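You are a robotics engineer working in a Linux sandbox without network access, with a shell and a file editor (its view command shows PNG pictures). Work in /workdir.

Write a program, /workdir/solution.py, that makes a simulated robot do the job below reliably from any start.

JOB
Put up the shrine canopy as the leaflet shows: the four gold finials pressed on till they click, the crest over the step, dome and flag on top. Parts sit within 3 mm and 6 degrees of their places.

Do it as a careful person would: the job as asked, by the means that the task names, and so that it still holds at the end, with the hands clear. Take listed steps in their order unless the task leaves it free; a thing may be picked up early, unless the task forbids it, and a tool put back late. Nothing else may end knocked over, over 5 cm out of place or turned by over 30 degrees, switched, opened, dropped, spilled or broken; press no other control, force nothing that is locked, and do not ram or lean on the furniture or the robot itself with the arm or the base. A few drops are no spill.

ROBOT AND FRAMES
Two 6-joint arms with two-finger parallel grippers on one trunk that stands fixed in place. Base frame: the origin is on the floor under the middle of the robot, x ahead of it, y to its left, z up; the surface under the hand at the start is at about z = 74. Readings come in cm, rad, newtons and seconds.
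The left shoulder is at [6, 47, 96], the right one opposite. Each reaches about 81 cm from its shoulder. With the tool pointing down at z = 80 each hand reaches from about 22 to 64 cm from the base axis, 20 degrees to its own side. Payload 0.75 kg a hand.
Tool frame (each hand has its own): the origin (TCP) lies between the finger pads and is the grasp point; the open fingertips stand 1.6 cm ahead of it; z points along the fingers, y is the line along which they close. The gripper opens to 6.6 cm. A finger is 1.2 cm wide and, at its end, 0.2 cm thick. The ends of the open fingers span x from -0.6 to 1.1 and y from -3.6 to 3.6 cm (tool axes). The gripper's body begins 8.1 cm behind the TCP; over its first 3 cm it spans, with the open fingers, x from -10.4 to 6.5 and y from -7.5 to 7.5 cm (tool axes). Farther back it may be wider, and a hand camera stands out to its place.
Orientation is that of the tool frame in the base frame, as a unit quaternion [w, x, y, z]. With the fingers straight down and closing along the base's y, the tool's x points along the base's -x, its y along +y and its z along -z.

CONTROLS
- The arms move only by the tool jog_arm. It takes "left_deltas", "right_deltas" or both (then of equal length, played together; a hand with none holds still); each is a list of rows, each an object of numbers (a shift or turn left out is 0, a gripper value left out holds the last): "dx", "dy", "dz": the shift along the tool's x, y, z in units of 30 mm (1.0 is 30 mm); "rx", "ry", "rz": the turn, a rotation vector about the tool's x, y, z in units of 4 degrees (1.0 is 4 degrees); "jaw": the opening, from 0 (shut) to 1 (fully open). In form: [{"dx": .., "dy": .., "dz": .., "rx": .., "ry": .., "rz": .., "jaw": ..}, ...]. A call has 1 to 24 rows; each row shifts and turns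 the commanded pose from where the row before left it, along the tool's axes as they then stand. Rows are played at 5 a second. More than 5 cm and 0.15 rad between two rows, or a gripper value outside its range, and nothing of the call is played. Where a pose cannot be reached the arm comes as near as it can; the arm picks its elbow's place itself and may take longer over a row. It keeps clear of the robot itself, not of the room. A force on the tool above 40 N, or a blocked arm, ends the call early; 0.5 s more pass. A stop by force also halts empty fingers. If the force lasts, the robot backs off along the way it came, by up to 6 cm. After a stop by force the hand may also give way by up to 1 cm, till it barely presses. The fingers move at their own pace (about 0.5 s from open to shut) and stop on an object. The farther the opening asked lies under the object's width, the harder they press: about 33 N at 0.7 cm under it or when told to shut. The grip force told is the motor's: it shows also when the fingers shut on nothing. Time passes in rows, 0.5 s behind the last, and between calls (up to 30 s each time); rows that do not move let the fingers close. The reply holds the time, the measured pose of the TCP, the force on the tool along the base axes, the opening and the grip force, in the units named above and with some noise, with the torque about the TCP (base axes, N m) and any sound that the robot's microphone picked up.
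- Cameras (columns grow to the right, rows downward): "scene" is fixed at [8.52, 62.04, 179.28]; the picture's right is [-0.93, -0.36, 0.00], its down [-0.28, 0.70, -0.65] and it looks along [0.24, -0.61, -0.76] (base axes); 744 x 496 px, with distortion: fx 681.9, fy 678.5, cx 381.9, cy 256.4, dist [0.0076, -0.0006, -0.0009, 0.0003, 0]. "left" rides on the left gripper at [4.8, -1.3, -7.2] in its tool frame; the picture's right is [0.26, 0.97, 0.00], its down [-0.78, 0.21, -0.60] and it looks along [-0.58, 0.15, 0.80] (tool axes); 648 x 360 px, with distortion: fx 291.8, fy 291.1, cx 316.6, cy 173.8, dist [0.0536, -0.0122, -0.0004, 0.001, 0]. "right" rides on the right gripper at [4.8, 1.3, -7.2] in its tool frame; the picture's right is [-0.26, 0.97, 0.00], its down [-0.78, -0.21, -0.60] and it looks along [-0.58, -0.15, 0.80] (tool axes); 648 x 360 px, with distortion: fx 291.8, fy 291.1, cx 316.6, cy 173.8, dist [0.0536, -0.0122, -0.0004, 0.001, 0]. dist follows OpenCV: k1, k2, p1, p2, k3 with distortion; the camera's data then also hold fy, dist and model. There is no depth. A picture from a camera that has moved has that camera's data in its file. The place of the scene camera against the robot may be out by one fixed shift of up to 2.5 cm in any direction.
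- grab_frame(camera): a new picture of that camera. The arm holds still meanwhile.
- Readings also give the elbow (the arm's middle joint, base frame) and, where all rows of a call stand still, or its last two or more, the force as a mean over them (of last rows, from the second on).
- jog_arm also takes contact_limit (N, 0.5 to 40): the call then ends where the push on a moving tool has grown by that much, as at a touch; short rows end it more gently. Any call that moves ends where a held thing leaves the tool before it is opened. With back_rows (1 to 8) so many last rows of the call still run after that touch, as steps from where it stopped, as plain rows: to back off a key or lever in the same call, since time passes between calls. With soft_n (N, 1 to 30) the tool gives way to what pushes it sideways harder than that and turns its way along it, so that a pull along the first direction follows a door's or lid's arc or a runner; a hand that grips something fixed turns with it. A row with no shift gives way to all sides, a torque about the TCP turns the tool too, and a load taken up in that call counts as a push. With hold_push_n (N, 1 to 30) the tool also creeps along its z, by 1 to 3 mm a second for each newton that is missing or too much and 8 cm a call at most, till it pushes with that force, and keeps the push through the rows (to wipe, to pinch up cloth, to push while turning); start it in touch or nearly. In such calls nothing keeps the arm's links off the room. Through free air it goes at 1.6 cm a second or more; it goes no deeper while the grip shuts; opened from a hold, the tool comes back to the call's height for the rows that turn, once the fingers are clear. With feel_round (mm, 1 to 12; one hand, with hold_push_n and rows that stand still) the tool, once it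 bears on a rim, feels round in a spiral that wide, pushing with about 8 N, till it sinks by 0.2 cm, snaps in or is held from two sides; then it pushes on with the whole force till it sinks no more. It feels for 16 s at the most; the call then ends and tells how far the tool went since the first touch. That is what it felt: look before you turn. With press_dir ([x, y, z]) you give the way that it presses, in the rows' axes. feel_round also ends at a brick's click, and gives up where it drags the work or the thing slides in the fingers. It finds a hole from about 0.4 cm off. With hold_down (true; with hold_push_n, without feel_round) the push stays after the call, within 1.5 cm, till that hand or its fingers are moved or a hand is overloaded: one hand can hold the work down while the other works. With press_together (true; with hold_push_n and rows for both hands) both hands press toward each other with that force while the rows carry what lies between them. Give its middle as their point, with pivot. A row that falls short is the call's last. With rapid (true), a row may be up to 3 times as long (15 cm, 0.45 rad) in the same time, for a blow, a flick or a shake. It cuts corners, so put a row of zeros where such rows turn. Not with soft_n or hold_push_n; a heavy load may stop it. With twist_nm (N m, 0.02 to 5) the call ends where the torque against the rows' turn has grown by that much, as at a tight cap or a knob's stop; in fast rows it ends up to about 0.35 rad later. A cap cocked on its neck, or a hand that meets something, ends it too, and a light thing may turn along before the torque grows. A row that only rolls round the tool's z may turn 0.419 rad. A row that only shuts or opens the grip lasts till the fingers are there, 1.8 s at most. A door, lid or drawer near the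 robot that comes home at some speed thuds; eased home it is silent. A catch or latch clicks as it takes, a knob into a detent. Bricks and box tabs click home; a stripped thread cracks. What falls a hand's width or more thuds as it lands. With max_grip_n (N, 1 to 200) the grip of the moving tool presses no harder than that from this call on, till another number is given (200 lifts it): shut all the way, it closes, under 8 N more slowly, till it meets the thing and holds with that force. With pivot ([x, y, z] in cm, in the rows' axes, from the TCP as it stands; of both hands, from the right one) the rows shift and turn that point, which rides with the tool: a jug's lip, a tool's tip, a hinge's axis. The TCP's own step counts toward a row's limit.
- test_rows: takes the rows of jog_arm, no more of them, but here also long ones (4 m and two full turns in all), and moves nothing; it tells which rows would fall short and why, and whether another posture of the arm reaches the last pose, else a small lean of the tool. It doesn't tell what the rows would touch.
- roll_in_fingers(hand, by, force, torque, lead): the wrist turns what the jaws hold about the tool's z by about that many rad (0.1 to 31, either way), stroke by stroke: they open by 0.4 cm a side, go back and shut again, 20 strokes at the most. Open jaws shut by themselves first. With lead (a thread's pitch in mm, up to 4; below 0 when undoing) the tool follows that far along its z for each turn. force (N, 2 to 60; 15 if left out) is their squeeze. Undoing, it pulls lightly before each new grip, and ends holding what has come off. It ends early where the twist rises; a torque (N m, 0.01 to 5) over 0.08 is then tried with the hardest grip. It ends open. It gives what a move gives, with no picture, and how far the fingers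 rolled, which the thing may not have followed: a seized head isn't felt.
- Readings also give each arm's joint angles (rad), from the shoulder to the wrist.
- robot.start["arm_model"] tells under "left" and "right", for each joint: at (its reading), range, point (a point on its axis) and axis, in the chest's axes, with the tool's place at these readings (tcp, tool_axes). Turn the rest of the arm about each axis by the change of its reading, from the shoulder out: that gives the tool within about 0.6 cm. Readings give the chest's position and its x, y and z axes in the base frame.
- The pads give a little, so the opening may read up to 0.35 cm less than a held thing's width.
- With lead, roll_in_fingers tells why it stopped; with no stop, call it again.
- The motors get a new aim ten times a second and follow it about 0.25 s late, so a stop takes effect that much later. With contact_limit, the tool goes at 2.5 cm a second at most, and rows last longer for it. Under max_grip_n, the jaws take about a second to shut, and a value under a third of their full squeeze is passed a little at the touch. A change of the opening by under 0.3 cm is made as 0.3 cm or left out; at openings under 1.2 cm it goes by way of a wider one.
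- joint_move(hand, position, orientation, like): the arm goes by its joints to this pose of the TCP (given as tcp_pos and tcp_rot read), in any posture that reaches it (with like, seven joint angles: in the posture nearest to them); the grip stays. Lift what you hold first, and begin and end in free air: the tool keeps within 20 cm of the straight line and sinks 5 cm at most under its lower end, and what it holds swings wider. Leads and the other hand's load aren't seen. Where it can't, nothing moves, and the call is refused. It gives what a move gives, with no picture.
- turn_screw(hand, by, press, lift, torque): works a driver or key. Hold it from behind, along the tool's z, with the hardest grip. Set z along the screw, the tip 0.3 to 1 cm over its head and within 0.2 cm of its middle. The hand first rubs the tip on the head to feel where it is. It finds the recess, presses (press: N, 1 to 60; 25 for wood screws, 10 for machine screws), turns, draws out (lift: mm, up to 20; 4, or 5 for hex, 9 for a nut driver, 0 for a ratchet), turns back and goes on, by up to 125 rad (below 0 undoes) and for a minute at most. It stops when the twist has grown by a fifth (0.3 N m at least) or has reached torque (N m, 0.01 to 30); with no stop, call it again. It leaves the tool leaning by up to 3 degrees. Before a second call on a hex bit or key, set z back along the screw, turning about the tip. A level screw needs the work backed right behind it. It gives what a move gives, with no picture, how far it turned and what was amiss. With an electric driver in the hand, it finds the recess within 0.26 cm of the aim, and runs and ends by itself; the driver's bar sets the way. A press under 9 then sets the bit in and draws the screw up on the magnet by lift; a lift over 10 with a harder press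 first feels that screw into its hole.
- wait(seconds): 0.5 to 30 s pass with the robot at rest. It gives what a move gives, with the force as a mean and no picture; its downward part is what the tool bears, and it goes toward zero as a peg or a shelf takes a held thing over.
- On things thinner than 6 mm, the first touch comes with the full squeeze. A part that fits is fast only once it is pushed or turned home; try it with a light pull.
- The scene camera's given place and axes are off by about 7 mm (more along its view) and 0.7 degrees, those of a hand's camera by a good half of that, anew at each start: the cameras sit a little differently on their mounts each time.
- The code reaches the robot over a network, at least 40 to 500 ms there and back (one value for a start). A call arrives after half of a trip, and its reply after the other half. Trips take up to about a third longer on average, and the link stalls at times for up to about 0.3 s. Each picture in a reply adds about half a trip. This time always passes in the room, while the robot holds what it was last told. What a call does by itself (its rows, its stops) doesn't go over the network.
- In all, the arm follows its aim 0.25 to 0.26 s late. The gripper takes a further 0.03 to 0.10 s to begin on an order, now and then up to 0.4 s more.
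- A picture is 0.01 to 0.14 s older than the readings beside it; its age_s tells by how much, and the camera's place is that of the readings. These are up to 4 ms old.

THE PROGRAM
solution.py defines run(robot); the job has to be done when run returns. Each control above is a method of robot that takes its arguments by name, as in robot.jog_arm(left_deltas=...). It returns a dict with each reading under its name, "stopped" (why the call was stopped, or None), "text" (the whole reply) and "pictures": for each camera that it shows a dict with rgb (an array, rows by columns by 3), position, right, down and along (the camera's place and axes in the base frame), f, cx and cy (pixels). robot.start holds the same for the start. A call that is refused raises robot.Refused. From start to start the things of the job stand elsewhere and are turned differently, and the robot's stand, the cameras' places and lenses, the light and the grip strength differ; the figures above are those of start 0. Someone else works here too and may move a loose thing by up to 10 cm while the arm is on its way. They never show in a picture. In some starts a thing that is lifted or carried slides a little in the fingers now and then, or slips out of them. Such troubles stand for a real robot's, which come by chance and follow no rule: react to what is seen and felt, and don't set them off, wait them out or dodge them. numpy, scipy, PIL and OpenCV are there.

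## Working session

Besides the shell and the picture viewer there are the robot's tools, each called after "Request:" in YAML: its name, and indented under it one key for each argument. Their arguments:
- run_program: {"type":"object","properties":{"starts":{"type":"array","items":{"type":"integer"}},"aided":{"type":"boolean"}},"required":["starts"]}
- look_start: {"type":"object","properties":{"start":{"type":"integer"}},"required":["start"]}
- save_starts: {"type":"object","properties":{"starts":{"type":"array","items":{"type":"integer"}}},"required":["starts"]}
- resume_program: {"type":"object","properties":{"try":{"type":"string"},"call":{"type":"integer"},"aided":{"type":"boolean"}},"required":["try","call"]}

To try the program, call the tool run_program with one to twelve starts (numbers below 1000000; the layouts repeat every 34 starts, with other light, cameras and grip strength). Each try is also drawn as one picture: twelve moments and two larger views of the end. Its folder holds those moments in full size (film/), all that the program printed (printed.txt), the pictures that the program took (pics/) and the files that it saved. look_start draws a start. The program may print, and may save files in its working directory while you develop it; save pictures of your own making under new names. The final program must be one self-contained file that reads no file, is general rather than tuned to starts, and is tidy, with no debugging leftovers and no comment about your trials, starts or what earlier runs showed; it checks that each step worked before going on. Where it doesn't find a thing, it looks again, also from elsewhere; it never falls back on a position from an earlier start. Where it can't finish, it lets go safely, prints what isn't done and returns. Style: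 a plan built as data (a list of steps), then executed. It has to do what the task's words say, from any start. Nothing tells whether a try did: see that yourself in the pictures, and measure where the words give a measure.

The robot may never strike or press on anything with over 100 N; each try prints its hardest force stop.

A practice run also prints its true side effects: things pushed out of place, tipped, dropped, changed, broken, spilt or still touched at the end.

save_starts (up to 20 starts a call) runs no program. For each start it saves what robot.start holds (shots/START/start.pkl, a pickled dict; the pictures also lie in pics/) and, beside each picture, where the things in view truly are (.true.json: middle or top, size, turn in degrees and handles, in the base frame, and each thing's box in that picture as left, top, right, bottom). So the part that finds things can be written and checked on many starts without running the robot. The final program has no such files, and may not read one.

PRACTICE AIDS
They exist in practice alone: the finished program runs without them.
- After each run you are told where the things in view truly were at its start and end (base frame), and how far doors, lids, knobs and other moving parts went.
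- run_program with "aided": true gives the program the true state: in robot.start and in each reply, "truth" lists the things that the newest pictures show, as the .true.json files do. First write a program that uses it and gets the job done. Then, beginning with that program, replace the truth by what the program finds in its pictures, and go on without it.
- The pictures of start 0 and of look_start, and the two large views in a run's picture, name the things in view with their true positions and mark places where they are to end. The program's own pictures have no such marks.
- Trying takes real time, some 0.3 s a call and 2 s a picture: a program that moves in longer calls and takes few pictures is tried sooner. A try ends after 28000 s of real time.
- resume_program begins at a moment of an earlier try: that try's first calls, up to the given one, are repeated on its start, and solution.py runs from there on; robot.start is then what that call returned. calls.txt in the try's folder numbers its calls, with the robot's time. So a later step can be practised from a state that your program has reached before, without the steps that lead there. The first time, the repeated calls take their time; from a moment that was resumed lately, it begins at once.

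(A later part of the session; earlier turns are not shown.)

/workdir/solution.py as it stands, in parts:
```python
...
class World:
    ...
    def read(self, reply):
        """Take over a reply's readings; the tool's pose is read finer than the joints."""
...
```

```bash
cd /workdir && cat src/65_scout.py src/70_grasps.py
```

```text
# ---------------------------------------------------------------- looking round

class Scout(Rig):
    """Brings the cameras to where they are needed, and finds what is lost."""

    def __init__(self, robot):
        super().__init__(robot)
        self.visited, self.surveyed = {hand: [self.posture(hand)] for hand in HANDS}, False

    def viewpoints(self, hand, target, distances, steepness=-1.0):
        """Free postures that show a point from different sides, and how awkward each is."""
        mount = self.world.mount(hand)
        turns = np.array([turn(2, way * DEG) @ turn(1, -tilt * DEG) @ DOWN @ turn(2, roll * DEG) for way, tilt, roll
                          in product(range(0, 360, 20), range(0, 106, 15), (-90, -45, 0, 45, 90, 160, 200))])
        tools = np.concatenate([shift(target) @ turns @ shift(-apply(mount, [(0, -0.15 * d, d)])[0]) for d in distances])
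        sight = (tools @ mount)[:, :3, 3] - target
        joints, cost = solve(hand, tools)
        cost += 0.15 * np.abs(joints - self.posture(hand)).sum(1) + np.where(unit(sight)[:, 2] > steepness, 0, np.inf)
        order = np.argsort(cost)[:min(400, np.isfinite(cost).sum())]
        if len(order):
            order = order[self.room(hand).at(joints[order]) > 2.0]
        cells = np.c_[heading(sight) // 0.7, unit(sight)[:, 2] // 0.3, norm(sight, axis=1) // 7][order]
        best = order[np.sort(np.unique(cells, axis=0, return_index=True)[1])]
        return joints[best], cost[best]

    def go_to_best(self, hand, postures, costs):
        for k in np.argsort(costs)[:3]:
            with suppress(NoWay):
                if norm(postures[k] - self.posture(hand)) > 0.01:
                    self.travel(hand, postures[k])
                return

    def watch(self, hand, thing, other, point=(0, 0, 0), stay=0.0):
        """Bring a camera to where it tells most about a point of a thing against another frame."""
        world = self.world
        target = apply(world.pose(thing), [(np.array(point) + thing.shape.middle) / 2])[0]
        postures, costs = self.viewpoints(hand, target, (16, 23, 32, 45))
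        postures, costs = np.vstack([self.posture(hand), postures[:24]]), np.r_[stay, costs[:24] + 1]
        kept = world.snapshot()
        world.loosen(thing, spread(0.2, 0.2, 2, 2))
        weights = (1, 1, 0.5, 3, 3, 0 if thing.name in TURNED else 4)
        doubts = [norm(world.foresee(hand, joints, thing, other, point) * weights) for joints in postures]
        world.restore(kept)
        self.go_to_best(hand, postures, np.log(doubts) + 0.06 * costs)

    def scan(self, hand, target, distance):
        """Look down on a point from a posture unlike the former ones, and seek there what is lost."""
        world = self.world
        self.park(OTHER[hand])
        postures, costs = self.viewpoints(hand, np.r_[target, TABLE], (distance, 1.25 * distance), 0.6)
        novelty = norm(postures[:, None] - self.visited[hand], axis=2).min(1)
        self.go_to_best(hand, postures, 0.5 * costs - np.minimum(novelty, 1.2))
        self.visited[hand].append(self.posture(hand))
        view = self.picture(hand)
        self.sights = [world.update(view)]
        for thing in world.things:
            if thing.parent is None and thing.lost and (thing.name in BOARDS or not world.blind()):
                locate(world, view, thing)

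    def nearest_hand(self, point):
        free = [hand for hand in HANDS if not self.held(hand)]
        return min(free, key=lambda hand: norm(SHOULDER[hand][:2] - point[:2]))

    def confirm(self, thing):
        """Look at a thing from other sides; tell whether it is where the model has it."""
        hand, votes = self.nearest_hand(self.world.pose(thing)[:, 3]), []
        self.park(OTHER[hand])
        while len(votes) < 4 and votes.count(True) < 2 and votes.count(False) < 2:
            self.watch(hand, thing, hand, stay=np.inf)
            self.look(hand)
            votes.append(self.shows(thing))
        log('   confirm', thing.name, votes)
        return votes.count(True) >= max(1, votes.count(False))

    def find(self, thing):
        """Make sure of a thing; if need be search the table for it, first where it was last."""
        world, misses = self.world, 0
        while thing.lost or not self.confirm(thing):
            if not thing.lost:
                near = thing.last_seen
                world.lose(thing)
                thing.last_seen = near if misses else thing.last_seen
            middle = 46 if world.blind() else world.trays_x()
            targets = [np.array([middle + x, y]) for x in (-12, 10) for y in (-20, -45, 5, -65, 30)]
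            if thing.last_seen is not None:
                targets = [thing.last_seen] * 3 + sorted(targets, key=lambda target: norm(target - thing.last_seen))
            if misses >= 2 * len(targets):
                raise Trouble(f"the {thing.name} is nowhere to be seen")
            target, misses = targets[misses % len(targets)], misses + 1
            self.scan(self.nearest_hand(target), target, 30)

    def survey(self):
        """Find all things; the views from many postures also tell the errors of the arms."""
        world = self.world
        if self.surveyed:
            return
        for hand in HANDS:
            self.park(hand)
        for hand, y in (("left", 25), ("left", 0), ("right", -20), ("right", -45)):
            self.scan(hand, (46, y), 42)
        for name in BOARDS:
            if world.named(name).lost:
                self.find(world.named(name))
        self.backdrop = shift(world.trays_x() + 17, 0, TABLE)
        for hand, tray in zip(HANDS[::-1], BOARDS[1::-1]):
            for name in (tray, "plinth") * 3:
                self.scan(hand, world.named(name).pose[:2, 3] - RNG.uniform((0, -5), (12, 5)), 28)
                if self.shows(world.named(name)) is False:
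                    self.find(world.named(name))
        for name in ("flag", "dome"):
            self.find(world.named(name))
            self.backdrop[0, 3] = max(self.backdrop[0, 3], world.named(name).pose[0, 3] + 8)
        self.surveyed = True


# ---------------------------------------------------------------- grasps

ROUND, FACES = range(0, 360, 15), (0, 180)
WALL = 1.76  # between a slot and the edge of the plinth, which is drawn with one fingertip in the slot
# Point between the pads, its lead over the TCP, width, sides, leans from the part's axis, cost.
GRASP_FAMILIES = {
    "plinth": [((x, y, PLINTH_TOP - 0.35), 1.35, WALL, sides, range(0, 41, 10), 0)
               for x, y, sides in ((0, 7.12, FACES), (-8.62, 0, (90, 270)), (8.62, 0, (90, 270)))],
    "screen": [((0, 0, 8.3), 0, 0.6, FACES, range(0, 46, 15), 0)]
    + [((sign * x, 0, z), lead, 0.6, (side,), leans, cost) for side, sign in ((0, -1), (180, 1)) for x, z, lead, leans, cost
       in ((3.4, 7.6, 0, range(15, 91, 15), 0.3), (4.9, 7.6, 0.5, range(45, 91, 15), 1.2), (3.8, 4, 0, range(45, 121, 15), 0.6))],
    "railing": [((0, 0, 2.6), 0.3, 0.6, FACES, range(0, 61, 15), 0)]
    + [((x, 0, 3.25), 1.1, 0.6, FACES, (0, 8, 16), 1.0) for x in (-3, -1.5, 0, 1.5, 3)]
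    + [((x, 0, 2.6), 0.3, 0.6, (side,), range(0, 106, 15), 0.6) for side, x in ((0, -2.8), (180, 2.8))],
    "crest": [((0, 0, 1.9), 0.4, 0.6, FACES, range(0, 61, 15), 0)]
    + [((x, 0, 1.2), 0.8, 0.6, (side,), range(30, 121, 15), 1.0) for side, x in ((0, -2.5), (180, 2.5))],
    "pillar": [((0, 0, 11.8), 0, 2.2, ROUND, range(0, 91, 15), 0.6), ((0, 0, 6.9), 0, 1.7, ROUND, range(45, 121, 15), 0),
               ((0, 0, 0.6), 0.3, 2.2, ROUND, range(90, 151, 30), 1.5)],
    "roof": [((0, 0, 2.6), 0.9, 5.2, ROUND, range(0, 46, 15), 0)],
    "finial": [((0, 0, 1.35), 0.7, 2.1, ROUND, range(0, 121, 15), 0)],
    "dome": [((0, 0, 4.75), 1.25, 1.8, ROUND, range(0, 31, 15), 0), ((0, 0, 1.6), 0.4, 5.4, ROUND, range(0, 166, 15), 1.0)],
    "flag": [((0, 0, 0.65), 1.15, 1.3, ROUND, range(0, 136, 15), 0), ((0, 0, 4.4), 0.5, 0.5, FACES, range(0, 91, 15), 1.0)],
}
SYMMETRY = {name: turn(2, np.array(ROUND if name in TURNED else FACES if name == "railing" else (0,)) * DEG)
            for name in GRASP_FAMILIES}
# How deep each part goes into its seat.
DEPTH = {"plinth": 0, "screen": 1.4, "railing": 1.4, "pillar": 1.4, "roof": 2.0,
         "finial": 1.0, "crest": 1.0, "dome": 1.2, "flag": 1.4}
BACK_OFF, HAND_OVER = 5.0, 5.0


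def opening(width):
    return min(FULL_GAP, width + (0.5 if width == WALL else 1.5))


@dataclass
class Grasps:
    """Poses of the tool in a part's frame; those of one kind differ by a symmetry of the part."""
    tools: np.ndarray
    widths: np.ndarray
    costs: np.ndarray
    kinds: np.ndarray

    def best_of_kind(self, costs):
        best = np.full(self.kinds.max() + 1, np.inf)
        np.minimum.at(best, self.kinds, costs)
        return best[self.kinds]


@cache
def grasps_of(name):
    found, kinds, part = [], {}, Scene([(SHAPES[name], np.eye(4))], hulls=True)
    for point, lead, width, sides, leans, cost in GRASP_FAMILIES[name]:
        for side, lean, roll in product(sides, leans, FACES):
            if lean == 0 and roll:
                continue
            tool = shift(point) @ turn(2, side * DEG) @ turn(1, -lean * DEG) @ DOWN @ turn(2, roll * DEG) @ shift(0, 0, -lead)
            balls = carried(hand_balls(opening(width)), tool @ shift(0, 0, [0, -1.5, -3]))
            if width == WALL or part.room(balls).min() > 0.1:
                kind = (point[0] * (-1 if side else 1), point[2], lean, roll) if len(SYMMETRY[name]) > 1 else len(found)
                found.append((tool, width, cost, kinds.setdefault(kind, len(kinds))))
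    return Grasps(*map(np.array, zip(*found)))


def access(hand, name, pose, tools, widths, obstacles):
    """How awkward it is to take a part from a pose, or to leave it there, with each grasp."""
    at = pose @ tools
    joints, cost = solve(hand, at)
    others = [solve(hand, near, joints) for near in (at @ shift(0, 0, -BACK_OFF), shift(0, 0, DEPTH[name] + 2) @ at)]
    for posture, apart in others:
        cost += np.where((apart < 1.1) & (posture[:, 4] * joints[:, 4] > 0.03), 0, np.inf)
    cost += 1.2 * lean_of(at @ DOWN) ** 2
    for width in np.unique(widths):
        mine = np.nonzero((widths == width) & np.isfinite(cost))[0]
        room = Room(hand, obstacles, opening(width))
        for postures, least in ((joints, 0.1), (others[0][0], 0.6), (others[1][0], 0.3), ((joints + others[0][0]) / 2, 0.3)):
            if len(mine):
                free = room.at(postures[mine], 1.5)
                cost[mine] += np.where(free > least, 1.2 * np.maximum(0, least + 0.9 - free) ** 2, np.inf)
                mine = mine[free > least]
    return cost


def leanings(part):
    """How a part may be leant as it is taken, and what that costs: a plate has play in its slot."""
    leans = (0, 4.5, -4.5) if part.name in ("screen", "railing") and part.parent is not None else (0,)
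    return [(shift(0, 0, -0.7) @ turn(0, lean * DEG) @ shift(0, 0, 0.7), abs(lean) / 3) for lean in leans]


def clash(name, tool, width):
    """For each grasp, how much it is in the way of another hand that holds the part."""
    grasps, half = grasps_of(name), opening(width) / 2
    angle = np.arccos(np.clip(grasps.tools[:, :3, 2] @ tool[:3, 2], -1, 1))
    cost = np.where(angle > 50 * DEG, 0.5 * np.maximum(0, 2.2 - angle) ** 2, np.inf)
    hand = [(FINGERS[0], shift(0, half, 0)), (FINGERS[1], shift(0, -half, 0)), (PALM, np.eye(4)),
            (FINGERS[0], shift(0, width / 2, 0)), (FINGERS[1], shift(0, -width / 2, 0))]
    scene = Scene([(shape, tool @ pose) for shape, pose in hand])
    for other in np.unique(grasps.widths):
        mine = np.nonzero((grasps.widths == other) & np.isfinite(cost))[0]
        if len(mine):
            balls = np.vstack([hand_balls(opening(other)), hand_balls(other)[:len(FINGER_BALLS) * 2]])
            free = scene.room(carried(balls + np.outer(np.clip(-0.1 * balls[:, 2], 0, 0.8), (0, 0, 0, 1)), grasps.tools[mine]))
            cost[mine] += np.where(free > 0.6, np.maximum(0, 2.2 - free) ** 2, np.inf)
    return cost


@cache
def clash_of(name, index):
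    grasps = grasps_of(name)
    return grasps.best_of_kind(clash(name, grasps.tools[index], grasps.widths[index]))


def with_hand_over(name, values):
    """What it costs to seat a part from each grasp if it may pass to the other hand once more."""
    grasps, better = grasps_of(name), dict(values)
    for hand in HANDS:
        theirs = values[OTHER[hand]]
        firsts = np.unique(grasps.kinds, return_index=True)[1]
        firsts = firsts[np.argsort(theirs[firsts])]
        for index in firsts[np.isfinite(theirs[firsts])][:60]:
            better[hand] = np.minimum(better[hand], theirs[index] + HAND_OVER + clash_of(name, index))
    return better
```

```bash
cd /workdir && cat src/80_handling.py src/85_seating.py
```

```text
# ---------------------------------------------------------------- handling the parts

GRIPPED = np.array([0.15, 0.08, 0.15, 1.2 * DEG, 2.5 * DEG, 1.2 * DEG])
SLIPPED = np.array([0.1, 0.015, 0.1, 0.3 * DEG, 1.5 * DEG, 0.3 * DEG])
BUMPED = spread(0.06, 0.002, 0.01, 0.3)
EMPTY = 0.15


@dataclass
class Place:
    """A seat on a base, and the turns of a part under which it fits there."""
    base: Thing
    seat: np.ndarray
    turns: np.ndarray


class Handler(Scout):
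    """Takes parts, passes them from hand to hand, and draws boards over the table."""

    def __init__(self, robot):
        super().__init__(robot)
        self.width = dict.fromkeys(HANDS, 0.0)

    def taking_costs(self, hand, part, pose, more=()):
        grasps = grasps_of(part.name)
        return access(hand, part.name, pose, grasps.tools, grasps.widths, self.obstacles([part]) + list(more))

    def seating_costs(self, part, place):
        grasps, goal = grasps_of(part.name), self.world.pose(place.base) @ place.seat
        turns = place.turns if len(place.turns) > len(SYMMETRY[part.name]) else place.turns[:1]
        return {hand: grasps.costs + grasps.best_of_kind(
            np.min([self.taking_costs(hand, part, goal @ spin) for spin in turns], 0)) for hand in HANDS}

    def choose(self, parts, place):
        """The part, hand, leaning and grasp with which a place is filled most easily."""
        takes = [(part, hand, lean, extra + self.taking_costs(hand, part, self.world.pose(part) @ lean))
                 for part in parts for hand in HANDS for lean, extra in leanings(part)]
        values = self.seating_costs(parts[0], place)
        for passes in range(3):
            part, hand, lean, costs = min(takes, key=lambda take: (take[3] + values[take[1]]).min())
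            costs = costs + values[hand]
            if costs.min() < HAND_OVER * (passes + 1) + 2 or (passes == 2 and np.isfinite(costs.min())):
                return part, hand, lean, costs.argmin()
            values = with_hand_over(part.name, values)
        raise NoWay(f"no grasp leads from the {part.name} to its place")

    def reach_for(self, hand, part, grasp, width):
        """Bring the open fingers round a part, guided by their own camera."""
        world, planned = self.world, self.world.pose(part) @ grasp
        joints, cost = solve(hand, planned)
        joints, apart = solve(hand, planned @ shift(0, 0, -BACK_OFF), joints)
        if np.isinf(cost + apart):
            raise NoWay(f"the {part.name} is out of reach")
        self.jaws(hand, opening(width))
        self.travel(hand, joints)
        for back in (2.0, 0):
            self.look(hand)
            if norm((world.pose(part) @ grasp - planned)[:3, 3]) > 1.5:
                raise Trouble(f"the {part.name} has moved")
            if back:
                self.insist(part)
            self.glide(hand, world.pose(part) @ grasp @ shift(0, 0, -back))
            for _ in range(2):
                miss = (world.pose(part) @ grasp @ shift(0, 0, -back) - world.tool(hand))[:3, 3]
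                if norm(miss - back / 2 * (miss @ planned[:3, 2]) * planned[:3, 2]) > 0.13:
                    self.nudge(hand, miss)

    def grip(self, hand, part, grasp, width):
        """Shut the fingers; they centre the part and turn it to lie flat between them."""
        world = self.world
        self.jaws(hand, 0)
        self.width[hand] = world.gap[hand]
        if not max(0.05, width - 0.55) < world.gap[hand] < width + 0.35:
            self.jaws(hand, opening(width))
            raise Astray(part)
        off = to_twist(inv(world.tool(hand)) @ world.pose(part) @ grasp)
        return from_twist(off * (1, 0, 1, 0, 1, 0)) @ inv(grasp)

    def pick(self, hand, part, lean, index):
        world, grasps = self.world, grasps_of(part.name)
        grasp, width, base = grasps.tools[index], grasps.widths[index], part.parent
        self.park(OTHER[hand])
        self.reach_for(hand, part, lean @ grasp, width)
        world.put(part, self.grip(hand, part, lean @ grasp, width) @ lean, hand, GRIPPED)
        self.glide(hand, shift(0, 0, DEPTH[part.name] + 2) @ world.tool(hand), step=0.6)
        if base is not None:
            world.loosen(base.root, 2 * BUMPED)
        self.look(hand)

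    def let_go(self, hand):
        self.jaws(hand, opening(self.width[hand] + 0.1))

    def back_off(self, hand):
        self.glide(hand, self.world.tool(hand) @ shift(0, 0, -BACK_OFF))

    def get_clear(self, hand):
        """Take a hand out of a tight spot: straight up with a part, backwards without."""
        part, gap = self.held(hand), self.world.gap[hand]
        if not part and gap > EMPTY and self.reply[f"{hand}_finger_force"] > 4:
            self.jaws(hand, opening(gap))
        if self.room(hand).at(self.posture(hand)) < 1.0:
            with suppress(Trouble):
                if part:
                    self.glide(hand, shift(0, 0, DEPTH[part.name] + 2) @ self.world.tool(hand), step=0.6)
                else:
                    self.back_off(hand)

    def set_down(self, hand):
        """Lay the part that a hand holds on a free spot of the table."""
        world, part = self.world, self.held(hand)
        rests = np.concatenate([turn(2, RNG.uniform(0, 7, 800)) @ poses[0] for poses, _ in resting_poses(part.name)])
        poses = shift(RNG.uniform((-12, -60, 0), (8, 60, 0), (len(rests), 3)) + (world.trays_x(), 0, TABLE + 0.3)) @ rests
        obstacles = self.obstacles(world.family(part))
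        poses = poses[Scene(obstacles, hulls=True).room(carried(shape_balls(part.shape), poses)) > 2.5]
        tools = poses @ inv(part.pose)
        costs = access(hand, part.name, np.eye(4), tools, np.full(len(tools), self.width[hand] + 0.1), obstacles)
        if not np.isfinite(costs).any():
            raise NoWay(f"there is no spot to lay the {part.name} on")
        self.park(OTHER[hand])
        self.travel(hand, solve(hand, shift(0, 0, 3) @ tools[costs.argmin()], solve(hand, tools[costs.argmin()])[0])[0])
        self.glide(hand, tools[costs.argmin()])
        self.let_go(hand)
        world.put(part, world.pose(part), None, spread(0.7, 0.3, 8, 8))
        self.back_off(hand)

    def meeting(self, giver, part, grasp):
        """A posture of the giving arm in which the other can come for the part in a grasp."""
        taker, count, front = OTHER[giver], 4000, self.world.trays_x() - 12
        poses = shift(RNG.uniform((front, -20, 88), (front + 16, 20, 112), (count, 3)))
        poses[:, :3, :3] = Rotation.random(count, RNG).as_matrix()
        cost, postures = 0.06 * (poses[:, 2, 3] - 88), {}
        for hand, tool in ((giver, inv(part.pose)), (taker, grasp)):
            joints, awkward = solve(hand, poses @ tool)
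            back, apart = solve(hand, poses @ tool @ shift(0, 0, -BACK_OFF), joints)
            cost += awkward + np.where((apart < 0.8) & (back[:, 4] * joints[:, 4] > 0.05), 0, np.inf)
            postures[hand] = np.stack([joints, back], 1)
        cost += 0.1 * np.abs(postures[giver][:, 0] - self.posture(giver)).sum(1)
        rooms = {giver: Room(giver, self.obstacles([part]), self.width[giver], [(part.shape, part.pose)]),
                 taker: Room(taker, self.obstacles([part]), FULL_GAP)}
        for k in np.argsort(cost)[:min(60, np.isfinite(cost).sum())]:
            arm = Room(taker, [(ARM, links(giver, postures[giver][k, 0])[3])], FULL_GAP)
            if all(rooms[h].at(postures[h][k], 4).min() > 3 for h in HANDS) and arm.at(postures[taker][k]).min() > 2:
                return postures[giver][k, 0]
        return None

    def hand_over(self, giver, part, values):
        """Pass a part to the other hand, in the grasp from which it is seated most easily."""
        world, grasps, taker = self.world, grasps_of(part.name), OTHER[giver]
        costs = values[taker] + clash(part.name, inv(part.pose), self.width[giver] + 0.1)
        for index in np.argsort(costs)[:min(12, np.isfinite(costs).sum())]:
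            grasp, width = grasps.tools[index], grasps.widths[index]
            posture = self.meeting(giver, part, grasp)
            if posture is not None:
                break
        else:
            raise NoWay(f"the {part.name} cannot be passed to the other hand")
        self.park(taker)
        self.travel(giver, posture)
        world.loosen(part, SLIPPED)
        self.look(giver)
        self.watch(taker, part, taker, grasp[:3, 3])
        self.look(taker)
        self.reach_for(taker, part, grasp, width)
        world.put(part, self.grip(taker, part, grasp, width), taker, GRIPPED)
        self.let_go(giver)
        self.back_off(giver)
        self.look(giver, taker)

    def handle_for(self, board, goal, handles):
        """The handle, hand and grasp to draw a board with, and how far towards a pose they take it."""
        world = self.world
        for share in (1, 0.6, 0.3):
            end, takes = between(board.pose, goal, share), []
            for handle, hand in product(handles, HANDS):
                grasps, there = grasps_of(handle.name), end @ inv(board.pose) @ world.pose(handle)
                costs = self.taking_costs(hand, handle, world.pose(handle)) + access(
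                    hand, handle.name, there, grasps.tools, grasps.widths, self.obstacles(world.family(board)))
                takes.append((costs.min(), handle, hand, costs.argmin(), end))
            cost, *best = min(takes, key=lambda take: take[0])
            if cost < 9:
                return best
        raise NoWay(f"the {board.name} cannot be drawn")

    def draw(self, board, goal, handles):
        """Draw a board over the table towards a pose, holding it by itself or by a part on it."""
        world = self.world
        handle, hand, index, end = self.handle_for(board, goal, handles)
        grasp, width = grasps_of(handle.name).tools[index], grasps_of(handle.name).widths[index]
        self.park(OTHER[hand])
        self.watch(OTHER[hand], board, None)
        self.reach_for(hand, handle, grasp, width)
        self.grip(hand, handle, grasp, width)
        hold, height = inv(board.pose) @ world.tool(hand), world.tool(hand)[2, 3]
        try:
            for _ in range(int(apart_by(board.pose, end) / 2.5) + 2):
                left = apart_by(board.pose, end)
                if left < 0.8:
                    break
                pose = between(board.pose, end, min(1 + 0.4 / left, 3.5 / left))
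                tool = pose @ hold
                tool[2, 3] = height + 0.1
                self.glide(hand, tool, step=0.6)
                board.pose = pose
                world.loosen(board, spread(0.4, 0.05, 0.5, 3))
                self.look(hand, OTHER[hand])
                log('   drawn', to_twist(inv(pose) @ board.pose) * (1, 1, 1, 57, 57, 57), to_twist(inv(board.pose @ hold) @ world.tool(hand)) * (1, 1, 1, 57, 57, 57), world.gap[hand], seen(self, board))
                self.insist(board)
                if world.gap[hand] < self.width[hand] - 0.5:
                    raise Trouble(f"the {board.name} slipped from the fingers")
            self.relax(hand)
            self.jaws(hand, opening(width))
        finally:
            level = shift(*board.pose[:2, 3], TABLE) @ turn(2, heading(board.pose[:, 0]))
            world.put(board, level, None, spread(0.3, 0.03, 0.1, 1.5))
        self.back_off(hand)
        self.look(hand, OTHER[hand])


# ---------------------------------------------------------------- seating a part

# Half the length of a plate's tab, and the tilt at which its first corner goes in.
TABS = {"screen": (5.0, 5 * DEG), "railing": (3.2, 7 * DEG), "crest": (2.0, 9 * DEG)}


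class Seating:
    """Brings a held part's tip into its hole, under both cameras, and lowers it."""

    def __init__(self, rig, hand, part, base, seat):
        self.rig, self.world, self.hand, self.part, self.base, self.seat = rig, rig.world, hand, part, base, seat
        self.depth = DEPTH[part.name]
        side = 1 if inv(part.pose)[0, 3] > 0 else -1
        half, self.tilt = side * np.array(TABS.get(part.name, (0, 0)))
        self.tip, self.mouth = np.array([half, 0, -self.depth]), seat @ shift(half, 0, 0)
        self.feet = [(x, y, -self.depth) for x, y in (CORNERS if part.name == "roof" else ((half, 0), (-half, 0)))]
        self.outward = np.sign(half)

    def tool_for(self, place, tilt):
        """The tool's pose with the tip at a place against the mouth of the hole."""
        tip = self.world.pose(self.base) @ self.mouth @ shift(place) @ turn(1, tilt)
        return tip @ shift(-self.tip) @ inv(self.part.pose)

    def now(self, points):
        return apply(inv(self.world.pose(self.base) @ self.mouth) @ self.world.pose(self.part), points)

    def tip_now(self):
        return self.now([self.tip])[0]

    def still_to_go(self):
        return self.now(self.feet)[:, 2].max() + self.depth

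    def glide(self, place, tilt, step=1.0):
        self.rig.glide(self.hand, self.tool_for(place, tilt), step, apply(self.part.pose, [self.tip])[0])

    def nudge(self, step):
        self.rig.nudge(self.hand, (self.world.pose(self.base) @ self.seat)[:3, :3] @ step)

    def measure(self, touched=True):
        if touched:
            self.world.loosen(self.part, SLIPPED)
            self.world.loosen(self.base.root, BUMPED)
        self.rig.look(self.hand, OTHER[self.hand])
        log('   tip', self.tip_now(), 'rot', np.degrees(to_twist(inv(self.world.pose(self.base) @ self.seat) @ self.world.pose(self.part))[3:]), self.rig.reply[self.hand + '_contact_force'], seen(self.rig, self.part), seen(self.rig, self.base))
        self.rig.insist(self.base, self.part)
        return self.tip_now()

    def approach(self):
        rig, hand = self.rig, self.hand
        joints, cost = solve(hand, self.tool_for((0, 0, -self.depth), 0))
        joints, apart = solve(hand, self.tool_for((0, 0, 2.4), self.tilt), joints)
        if np.isinf(cost + apart):
            raise NoWay(f"the place of the {self.part.name} is out of reach")
        rig.park(OTHER[hand])
        rig.travel(hand, joints)
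        self.world.loosen(self.part, SLIPPED)
        rig.look(hand)
        rig.watch(OTHER[hand], self.part, self.base, self.tip)
        self.measure(False)
        if np.isinf(rig.seating_turn(hand, self.part, Place(self.base, self.seat, np.eye(4)[None]))[1]):
            raise Trouble(f"the {self.part.name} has shifted in the fingers")

    def enter(self):
        """Lower the tip over the hole, steering as it goes; tell whether it went in."""
        over, across = np.array([-0.35 * self.outward, 0, 0]), (0.3 if self.outward else 1, 1, 0)
        inside = -0.12 if self.part.name == "finial" else -0.3
        self.glide(over + (0, 0, 1.1), self.tilt)
        self.measure(False)
        for height in (0.65, 0.45, 0.35):
            miss = over - self.tip_now()
            if norm(miss * across) > 0.06 or miss[2] < -0.9:
                self.nudge(np.minimum(miss + (0, 0, height), (9, 9, 0)))
        for attempt in range(3):
            self.nudge(over - self.tip_now() - (0, 0, 0.5))
            tip = self.measure()
            if tip[2] < inside:
                return True
            if norm((tip - over) * across) > 0.16 and tip[2] < 0.15 or attempt and tip[2] < 0.15:
                return False
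        return False

    def level(self):
        """Slide a tab's corner to the end of its slot, then lower the other corner."""
        for _ in range(3):
            tip = self.tip_now()
            if tip[0] * self.outward > -0.05:
                break
            self.nudge((0.1 * self.outward - tip[0], 0, 0))
            self.measure()
        self.glide((0.12 * self.outward, 0, max(-0.6, self.tip_now()[2])), 0, 0.25)
        self.measure()

    def lower(self):
        self.glide((0, 0, -self.depth - 0.05), 0, 0.4)
        for _ in range(4):
            tip = self.measure()
            if tip[2] + self.depth < 0.12:
                break
            self.nudge(-tip - (0, 0, self.depth + 0.2))
        if self.still_to_go() > 0.6:
            raise Trouble(f"the {self.part.name} sticks")

    def press(self):
        """Press straight down, harder step by step, until the finial clicks."""
        rig = self.rig
        with suppress(Trouble):
            for _ in range(20):
                self.nudge(self.tip_now() * (-1, -1, 0) - (0, 0, 0.45))
                force = rig.reply[f"{self.hand}_contact_force"]
                log('      press', tail(rig.reply), self.tip_now(), force, true_finial(rig, self.part))
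                if force[2] > 25 or norm(force) > 33 or self.still_to_go() < -0.5:
                    break
            rig.rest()
            log('      rest', tail(rig.reply), true_finial(rig, self.part))
        rig.relax(self.hand)

    def run(self):
        self.approach()
        for _ in range(6):
            if self.enter():
                if self.outward:
                    self.level()
                return self.press() if self.part.name == "finial" else self.lower()
            self.rig.glide(self.hand, shift(0, 0, 2.2) @ self.world.tool(self.hand))
        raise Trouble(f"the {self.part.name} does not go in")
```

```bash
cd /workdir && cat src/90_job.py src/95_plan.py; cat dev/spy.py dev/build.sh
```

```text
# ---------------------------------------------------------------- the job

class Builder(Handler):
    """The steps of the job. A step that is done already does nothing, so the plan can be begun anew."""

    drawn = False

    def recover(self, trouble):
        """Get the hands clear, and bring the model back in line with the table."""
        world = self.world
        for hand in HANDS:
            if self.held(hand) and world.gap[hand] < EMPTY:
                world.lose(self.held(hand))
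        for hand in sorted(HANDS, key=lambda hand: bool(self.held(hand))):
            self.get_clear(hand)
        doubted = trouble.thing if isinstance(trouble, Astray) else None
        for hand in HANDS:
            part = self.held(hand)
            if part and (isinstance(trouble, NoWay) or part is doubted and not self.confirm(part)):
                self.set_down(hand)
                doubted = part
        if doubted and not doubted.lost and doubted.parent not in HANDS:
            for thing in dict.fromkeys((doubted.root, doubted)):
                self.find(thing)
        for thing in world.things:
            if self.surveyed and thing.lost and thing.parent is None:
                self.find(thing)

    def seating_turn(self, hand, part, place):
        """The turn of the held part under which this hand can seat it best, and the cost."""
        costs = access(hand, part.name, self.world.pose(place.base) @ place.seat, place.turns @ inv(part.pose),
                       np.full(len(place.turns), self.width[hand] + 0.1), self.obstacles([part]))
        return place.turns[costs.argmin()], costs.min()

    def fetch(self, parts, place):
        """Take one of some like parts, in a grasp in which it can be seated; returns it and its turn."""
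        part = next((part for part in parts if part.parent in HANDS), None)
        if part is None:
            for hand in filter(self.held, HANDS):
                self.set_down(hand)
            strays = [part for part in parts if part.parent is place.base] or [part for part in parts if not part.parent]
            part, hand, lean, index = self.choose(strays or parts, place)
            log(part.name, hand, index, np.degrees(lean_of(grasps_of(part.name).tools[index] @ DOWN)).round(), grasps_of(part.name).tools[index][:3, 3])
            self.pick(hand, part, lean, index)
        for _ in range(4):
            spin, cost = self.seating_turn(part.parent, part, place)
            if cost < 12:
                return part, spin
            self.hand_over(part.parent, part, with_hand_over(part.name, self.seating_costs(part, place)))
        raise NoWay(f"found no grasp in which the {part.name} can be seated")

    def sits(self, part, seat):
        off = inv(seat) @ part.pose
        return norm(off[:3, 3]) < 0.28 and (lean_of(off) if part.name in TURNED else norm(to_twist(off)[3:])) < 5 * DEG

    def bring(self, parts, place):
        """Seat one of some like parts at a place, and see that it sits there."""
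        part, spin = self.fetch(parts, place)
        hand, seat = part.parent, place.seat @ spin
        Seating(self, hand, part, place.base, seat).run()
        self.world.put(part, seat, place.base, spread(0.1, 0.3, 2, 4 if part.name == "flag" else 1))
        self.let_go(hand)
        self.back_off(hand)
        self.look(hand, OTHER[hand])
        log('   seated', to_twist(inv(seat) @ part.pose) * (1, 1, 1, 57, 57, 57), seen(self, part), true_finial(self, part))
        if not self.shows(part):
            self.find(part)
        if part.parent is not place.base or not self.sits(part, seat):
            raise Trouble(f"the {part.name} does not sit in its place")
        return part

    def fit(self, name, base, seat):
        parts = [thing for thing in self.world.things if thing.name == name]
        if not any(part.seat is seat for part in parts):
            place = Place(self.world.named(base), seat, SYMMETRY[name])
            self.bring([part for part in parts if part.seat is None], place).seat = seat

    def plinth_way(self):
        """Poses of the plinth from where it is to where both arms reach it well, clear of the trays."""
        world, plinth = self.world, self.world.named("plinth")
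        trays = Scene(world.placed(world.named(name) for name in BOARDS[:2]))
        goals = shift(max(33.0, world.trays_x() - 11), np.arange(-45, 20), TABLE) @ turn(2, -90 * DEG)
        ways = np.array([[between(plinth.pose, goal, share) for share in np.linspace(0, 1, 8)] for goal in goals])
        room = trays.room(carried(shape_balls(plinth.shape), ways))
        tight = np.maximum(0, np.minimum(0.5, room[:, 0]) - room.min(1)) + np.maximum(0, 1.5 - room[:, -1])
        return ways[(np.abs(goals[:, 1, 3]) + 20 * tight).argmin()]

    def clear_way(self, name):
        """Stand the dome or the flag in its hole in the roof's tray if it is where the shrine will be."""
        world, thing, tray = self.world, self.world.named(name), self.world.named("roof tray")
        if self.drawn or thing.parent is tray:
            return
        if thing.parent is None:
            way = self.plinth_way()
            swept = Scene([(SHAPES["plinth"], pose) for pose in way])
            cost = min(self.taking_costs(hand, thing, thing.pose, [(SHRINE, way[-1])]).min() for hand in HANDS)
            if swept.room(carried(shape_balls(thing.shape), thing.pose)) > 2.5 and cost < 4:
                return
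        turns = SYMMETRY[name] if name in TURNED else turn(2, np.arange(0, 360, 30) * DEG)
        self.bring([thing], Place(tray, shift(*TRAY_HOLES[name], TRAY_TOP), turns))

    def draw_plinth(self):
        plinth = self.world.named("plinth")
        goal = self.plinth_way()[-1]
        for _ in range(5):
            if apart_by(plinth.pose, goal) < (4.5 if self.drawn else 1.8):
                self.drawn = True
                return
            for hand in filter(self.held, HANDS):
                self.set_down(hand)
            self.draw(plinth, goal, [t for t in self.world.family(plinth) if t.name in ("plinth", "railing", "screen")])
        raise Trouble("the plinth does not come nearer")

    def inspect(self):
        """Look the shrine over from both sides, with the hands clear of it."""
        shrine = self.world.family(self.world.named("plinth"))
        for hand in HANDS:
            for name in ("flag", "plinth"):
                self.park(OTHER[hand])
                self.watch(hand, self.world.named(name), hand, stay=np.inf)
                self.look(hand)
                self.insist(*shrine)
        for part in shrine[1:]:
            log('   final', part.name, to_twist(inv(part.seat) @ part.pose) * (1, 1, 1, 57, 57, 57))
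        for hand in HANDS:
            self.park(hand)

    def give_up(self):
        for hand in HANDS:
            with suppress(Trouble):
                self.get_clear(hand)
                if self.held(hand):
                    self.set_down(hand)
                self.park(hand)


def on_plinth(x, y, yaw=0):
    return "plinth", shift(x, y, PLINTH_TOP) @ turn(2, yaw * DEG)


PLAN = [
    ("find the parts", Builder.survey, ()),
    ("get the flag out of the way", Builder.clear_way, ("flag",)),
    ("get the dome out of the way", Builder.clear_way, ("dome",)),
    ("draw the plinth within reach", Builder.draw_plinth, ()),
    ("back screen", Builder.fit, ("screen", *on_plinth(0, 5.9))),
    ("left railing", Builder.fit, ("railing", *on_plinth(-7.4, 0, 90))),
    ("right railing", Builder.fit, ("railing", *on_plinth(7.4, 0, 90))),
    ("back right pillar", Builder.fit, ("pillar", *on_plinth(7.4, 5.9))),
    ("back left pillar", Builder.fit, ("pillar", *on_plinth(-7.4, 5.9))),
    ("front right pillar", Builder.fit, ("pillar", *on_plinth(7.4, -5.9))),
    ("front left pillar", Builder.fit, ("pillar", *on_plinth(-7.4, -5.9))),
    ("roof", Builder.fit, ("roof", "plinth", shift(0, 0, PLINTH_TOP + PILLAR_TOP))),
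    ("back right finial", Builder.fit, ("finial", "roof", shift(7.4, 5.9, ROOF_TOP))),
    ("front right finial", Builder.fit, ("finial", "roof", shift(7.4, -5.9, ROOF_TOP))),
    ("back left finial", Builder.fit, ("finial", "roof", shift(-7.4, 5.9, ROOF_TOP))),
    ("front left finial", Builder.fit, ("finial", "roof", shift(-7.4, -5.9, ROOF_TOP))),
    ("crest", Builder.fit, ("crest", "roof", shift(0, -6.8, ROOF_TOP))),
    ("dome", Builder.fit, ("dome", "roof", shift(0, 0, HUB_TOP))),
    ("flag", Builder.fit, ("flag", "dome", shift(0, 0, DOME_TOP))),
    ("look the shrine over", Builder.inspect, ()),
]
ATTEMPTS = 6


def run(robot):
    builder, failures, trouble, at = Builder(robot), Counter(), None, 0
    while failures[at] < ATTEMPTS:
        try:
            if trouble:
                builder.recover(trouble)
            for at, (_, action, arguments) in enumerate(PLAN):
                log_step(builder, at)
                action(builder, *arguments)
            print("The shrine canopy is up.")
            return
        except Trouble as new:
            print(f"{PLAN[at][0]}: {new}")
            log_trouble(builder)
            failures[at] += 1
            trouble = new
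    builder.give_up()
    print("Not done:", ", ".join(title for title, _, _ in PLAN[at:]))


# ---- development harness (never part of the final program)
import pickle, time, os, traceback, sys
np.set_printoptions(precision=2, suppress=True, linewidth=200)
LOGF=[None]; SPY=[None]; STEPS=set()
def log(*a):
    if LOGF[0]: print('%4d'%(len(SPY[0].log)-1),*a,file=LOGF[0],flush=True)
class Spy:
    def __init__(s, robot):
        s.r = robot; s.start = robot.start; s.Refused = robot.Refused; s.log = [('start', {}, robot.start)]; s.last = robot.start; s.snaps=[]; s.truth=robot.start.get('truth')
    def __getattr__(s, name):
        def call(**k):
            try: rep = getattr(s.r, name)(**k)
            except s.Refused as e:
                s.log.append((name, k, {'refused': str(e)})); log('REFUSED', name, e); raise
            slim = dict(rep); slim['pictures'] = {c: {a: b for a, b in p.items() if a != 'rgb'} for c, p in rep.get('pictures', {}).items()}
            s.log.append((name, k, slim)); s.truth=rep.get('truth')
            if 'clock' in rep:
                s.last = rep
                if tail(rep): log('TEXT', name, tail(rep)[:260])
            return rep
        return call
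def tail(rep): return ' | '.join(l for l in rep['text'].split('\n') if not l.startswith(('left_', 'right_', 'chest', 'clock')) and 'joints allow' not in l and not l.startswith('stops so far') and ' mean' not in l[:40])
def seen(R,t): return ' '.join('%d/%d'%tuple(R.world.tally(s,t)) for s in R.sights)
def true_finial(R,part):
    p=R.world.pose(part)[:3,3]; T=SPY[0] and SPY[0].truth
    return [(t['centre'],t['tilt']) for t in T or [] if part.name in t['name'] and norm(np.array(t['centre'][:2])-p[:2])<3]
def log_step(R,at):
    if at not in STEPS and SPY[0]:
        STEPS.add(at); W=R.world
        log('==',PLAN[at][0],'t',SPY[0].last.get('clock'),'cpu %.0f'%time.process_time())
        if at==1: log([(n,W.named(n).pose[:3,3],round(np.degrees(heading(W.named(n).pose[:,0])))) for n in KIT])
        if LOGF[0]: dump(R,'state_%d.pkl'%at)
def log_trouble(R):
    tb=traceback.extract_tb(sys.exc_info()[2]); log('!! TROUBLE',sys.exc_info()[1],'|',' '.join(f.name for f in tb[1:]))
    if LOGF[0]: dump(R,'trouble_%d.pkl'%(len(SPY[0].log)-1))
def dump(R,path):
    W=R.world; ix=lambda p:W.things.index(p) if isinstance(p,Thing) else p
    pickle.dump(dict(joints=W.joints,gap=W.gap,errors=W.errors,measured_at=W.measured_at,cov=W.cov.astype(np.float32),things=[(t.pose,ix(t.parent),t.seat) for t in W.things],
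        rig={k:v for k,v in R.__dict__.items() if k in('aim','backdrop','visited','width','drawn','surveyed')}),open(path,'wb'))
def undump(R,path):
    d=pickle.load(open(path,'rb')); W=R.world
    for k in('joints','gap','errors','measured_at'): setattr(W,k,d[k])
    W.cov=d['cov'].astype(float)
    seats=[a[2] for _,_,a in PLAN if len(a)==3]
    for t,(p,par,seat) in zip(W.things,d['things']): t.pose,t.parent,t.seat=p,W.things[par] if isinstance(par,int) else par,None if seat is None else min(seats,key=lambda s:norm(s-seat))
    R.__dict__.update(d['rig'])
_update=World.update
def _recorded(W,view):
    out=_update(W,view); r=SPY[0]
    if r: r.snaps.append(dict(call=len(r.log)-1,hand=view.hand,joints=dict(W.joints),gap=dict(W.gap),errors={h:e.copy() for h,e in W.errors.items()},measured_at=dict(W.measured_at),things=[(t.name,W.pose(t),out.get(t,(0,0))) for t in W.things]))
    return out
World.update=_recorded
_run=run
def run(robot):
    r=SPY[0]=Spy(robot); LOGF[0]=open('log.txt','w')
    try: _run(r)
    except Exception: traceback.print_exc(); log(traceback.format_exc())
    finally:
        log('END t',r.last.get('clock'),'cpu %.0f'%time.process_time()); pickle.dump(r.log,open('log.pkl','wb')); pickle.dump(r.snaps,open('snaps.pkl','wb'))
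#!/bin/bash
# build.sh [extra files]: src + harness -> dev/lib.py and (with extras) solution.py
cd /workdir; cat src/*.py dev/spy.py > dev/lib.py
cat src/*.py dev/spy.py "$@" > solution.py
```

```bash
cd /workdir && cat dev/mock.py dev/plan_view.py; cat tmp/v.py; cat dev/last.py; ls runs; ls
```

```text
"""mock.py starts...: plays the plan without physics or pictures"""
import sys; sys.path.insert(0,'/workdir/dev')
from plan_view import *
import lib
def lying_dome(W,s):
    d=[t for t in truth(s) if t['name']=='dome']
    if d and d[0]['tilt']>20:
        d=d[0]; poses,_=list(resting_poses('dome'))[1]
        W.put(W.named('dome'),shift(d['centre'][0],d['centre'][1],TABLE)@turn(2,d['yaw']*DEG)@poses[0],None,SEATED)
    f=[t for t in truth(s) if t['name']=='saffron flag']
    if W.named('flag').lost:
        c=f[0]['centre'] if f else (W.trays_x(),-60,0); W.put(W.named('flag'),shift(c[0],c[1],75.4),None,SEATED)
class Mock(Builder):
    def __init__(s,n):
        class R: start=pickle.load(open(f'/workdir/shots/{n}/start.pkl','rb'))
        super().__init__(R); add_truth(s.world,truth(n)); lying_dome(s.world,n); s.surveyed=True; s.notes=[]; W=s.world
        s.backdrop=shift(max(W.trays_x()+17,*(W.named(k).pose[0,3]+8 for k in('flag','dome'))),0,TABLE); s.moves=0
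        for h in HANDS: W.joints[h]=HOME[h]; s.aim[h]=HOME[h]
    def call(s,*a,**k): pass
    def aims(s,hand,P): return [(p,p) for p in P]
    def swing(s,hand,aim): s.aim[hand]=s.world.joints[hand]=aim; s.moves+=1
    def play(s,hand,aims): s.aim[hand]=s.world.joints[hand]=aims[-1]
    def relax(s,hand): pass
    def jaws(s,hand,gap): s.world.gap[hand]=gap if gap else s.want
    def grip(s,hand,part,grasp,width): s.want=width-.1; return super().grip(hand,part,grasp,width)
    def look(s,*h): s.sights=[{}]
    def shows(s,t): return True
    def find(s,t): pass
    def watch(s,*a,**k):
        if not os.environ.get('FAST'): super().watch(*a,**k)
    def pick(s,hand,part,lean,index): s.notes.append('%s%s%d'%(part.name[:2],hand[0].upper(),np.degrees(lean_of(grasps_of(part.name).tools[index]@DOWN)).round())); super().pick(hand,part,lean,index)
    def hand_over(s,*a): s.notes.append('>'); super().hand_over(*a)
    def draw(s,b,*a): s.notes.append('DRAW-'+b.name[:2]); super().draw(b,*a)
    def set_down(s,h): s.notes.append('DOWN'); super().set_down(h)
if __name__=='__main__':
  for n in map(int,sys.argv[1:]):
    M=Mock(n); t0=time.process_time(); lib.Builder=lambda r:M; lib.print=lambda *a:(lambda t:t in M.notes or M.notes.append(t))('[%s]'%' '.join(a).replace('no grasp leads from the','nograsp').replace('to its place','')[:60])
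    try: lib._run(None)
    except Exception: traceback.print_exc()
    print(n,'cpu %.0f'%(time.process_time()-t0),M.moves,' '.join(M.notes).replace('[The shrine canopy is up.]','OK')[:600],flush=True)
import sys; sys.path.insert(0,'/workdir/dev')
from off import *
from lay import layout
def truth(s): return [t for v in layout(s).values() for t in v]
def world(s):
    start=pickle.load(open(f'/workdir/shots/{s}/start.pkl','rb')); W=World(start); add_truth(W,truth(s)); return W
def draw(W,title='',sc=2.6):
    im=np.full((int(85*sc),int(150*sc),3),235,np.uint8)
    px=lambda p:np.c_[(65-p[:,1])*sc,(85-p[:,0])*sc].astype(np.int32)
    col={RED:(40,40,220),WOOD:(110,160,200),YELLOW:(0,200,230),GREEN:(40,140,40),BLUE:(200,60,30),WHITE:(255,255,255),ORANGE:(0,120,255),DARK:(0,0,0),ANY:(120,120,120)}
    for h in HANDS:
        c=tuple(int(v) for v in px(SHOULDER[h][None])[0])
        for r in(58,72): cv2.circle(im,c,int(r*sc),(190,190,190),1)
    for t in W.things:
        T=W.pose(t)
        for p in t.shape.pieces: cv2.fillConvexPoly(im,cv2.convexHull(px(apply(T,np.vstack([p.lower,p.upper])))),col[p.colour] if t.name not in('dome','leaflet') else (160,0,160))
    cv2.putText(im,title,(3,16),0,.6,(0,0,0),2); cv2.rectangle(im,(0,0),im.shape[1::-1],(0,0,0)); return im
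if __name__=='__main__':
    sheet([draw(world(s),str(s)) for s in range(34)],5)
import sys; sys.path.insert(0,'/workdir/dev')
from mock import *
ims=[]
for s in map(int,sys.argv[1:]):
    M=Mock(s); W=M.world; im=draw(W,str(s),sc=3.2); way=M.plinth_way(); sc=3.2
    px=lambda p:np.c_[(65-p[:,1])*sc,(85-p[:,0])*sc].astype(np.int32)
    cv2.polylines(im,[px(apply(way[-1],square(-9.5,9.5,-8,8,0)))],True,(0,0,0)); x=int((85-M.backdrop[0,3])*sc); cv2.line(im,(0,x),(900,x),(255,0,0))
    f=W.named('flag'); c={h:M.taking_costs(h,f,f.pose) for h in HANDS}
    print(s,f.pose[:3,3],round(np.degrees(lean_of(f.pose))),round(np.degrees(heading(f.pose[:,2]))),[(int(np.isfinite(v).sum()),round(v.min(),1)) for v in c.values()],'reach',[round(norm(SHOULDER[h][:2]-f.pose[:2,3])) for h in HANDS])
    ims.append(im[:int(70*sc),int(10*sc):int(135*sc)])
sheet(ims,4)
"""last.py run [calls or negative indexes...]: overlays of pictures of a run"""
import sys; sys.path.insert(0,'/workdir/dev')
from off import *
run=glob.glob('/workdir/runs/'+sys.argv[1]+'*')[0]
log,S,F=snaps(run); ims=[]; sc=float(os.environ.get('SC',1.5))
for k in map(int,sys.argv[2:]):
    s=S[k] if k<0 else min(S,key=lambda s:abs(s['call']-k))
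    W,v=restore_snap(log,s,F); ims.append(overlay(W,v,sc=sc,robot=bool(os.environ.get('ROBOT')),things=[t for t in W.things if not t.lost],title=str(s['call'])+v.hand))
sheet(ims,int(os.environ.get('COLS',2)))
002_start1
004_start0
005_start0
006_start18
006_start21
006_start30
006_start6
007_start18
008_start18
009_start18
009_start6
010_start6
011_start18
012_start18
013_start18
014_start18
015_start18
015_start30
015_start6
016_start18
017_start18
018_start18
019_start18
020_start18
021_start18
022_start18
023_start18
dev
pics
runs
shots
solution.py
src
start0
tmp
```

```bash
cd /workdir && bash dev/build.sh && python3 -c "import ast;ast.parse(open('solution.py').read())"
```

```text
(no output)
```

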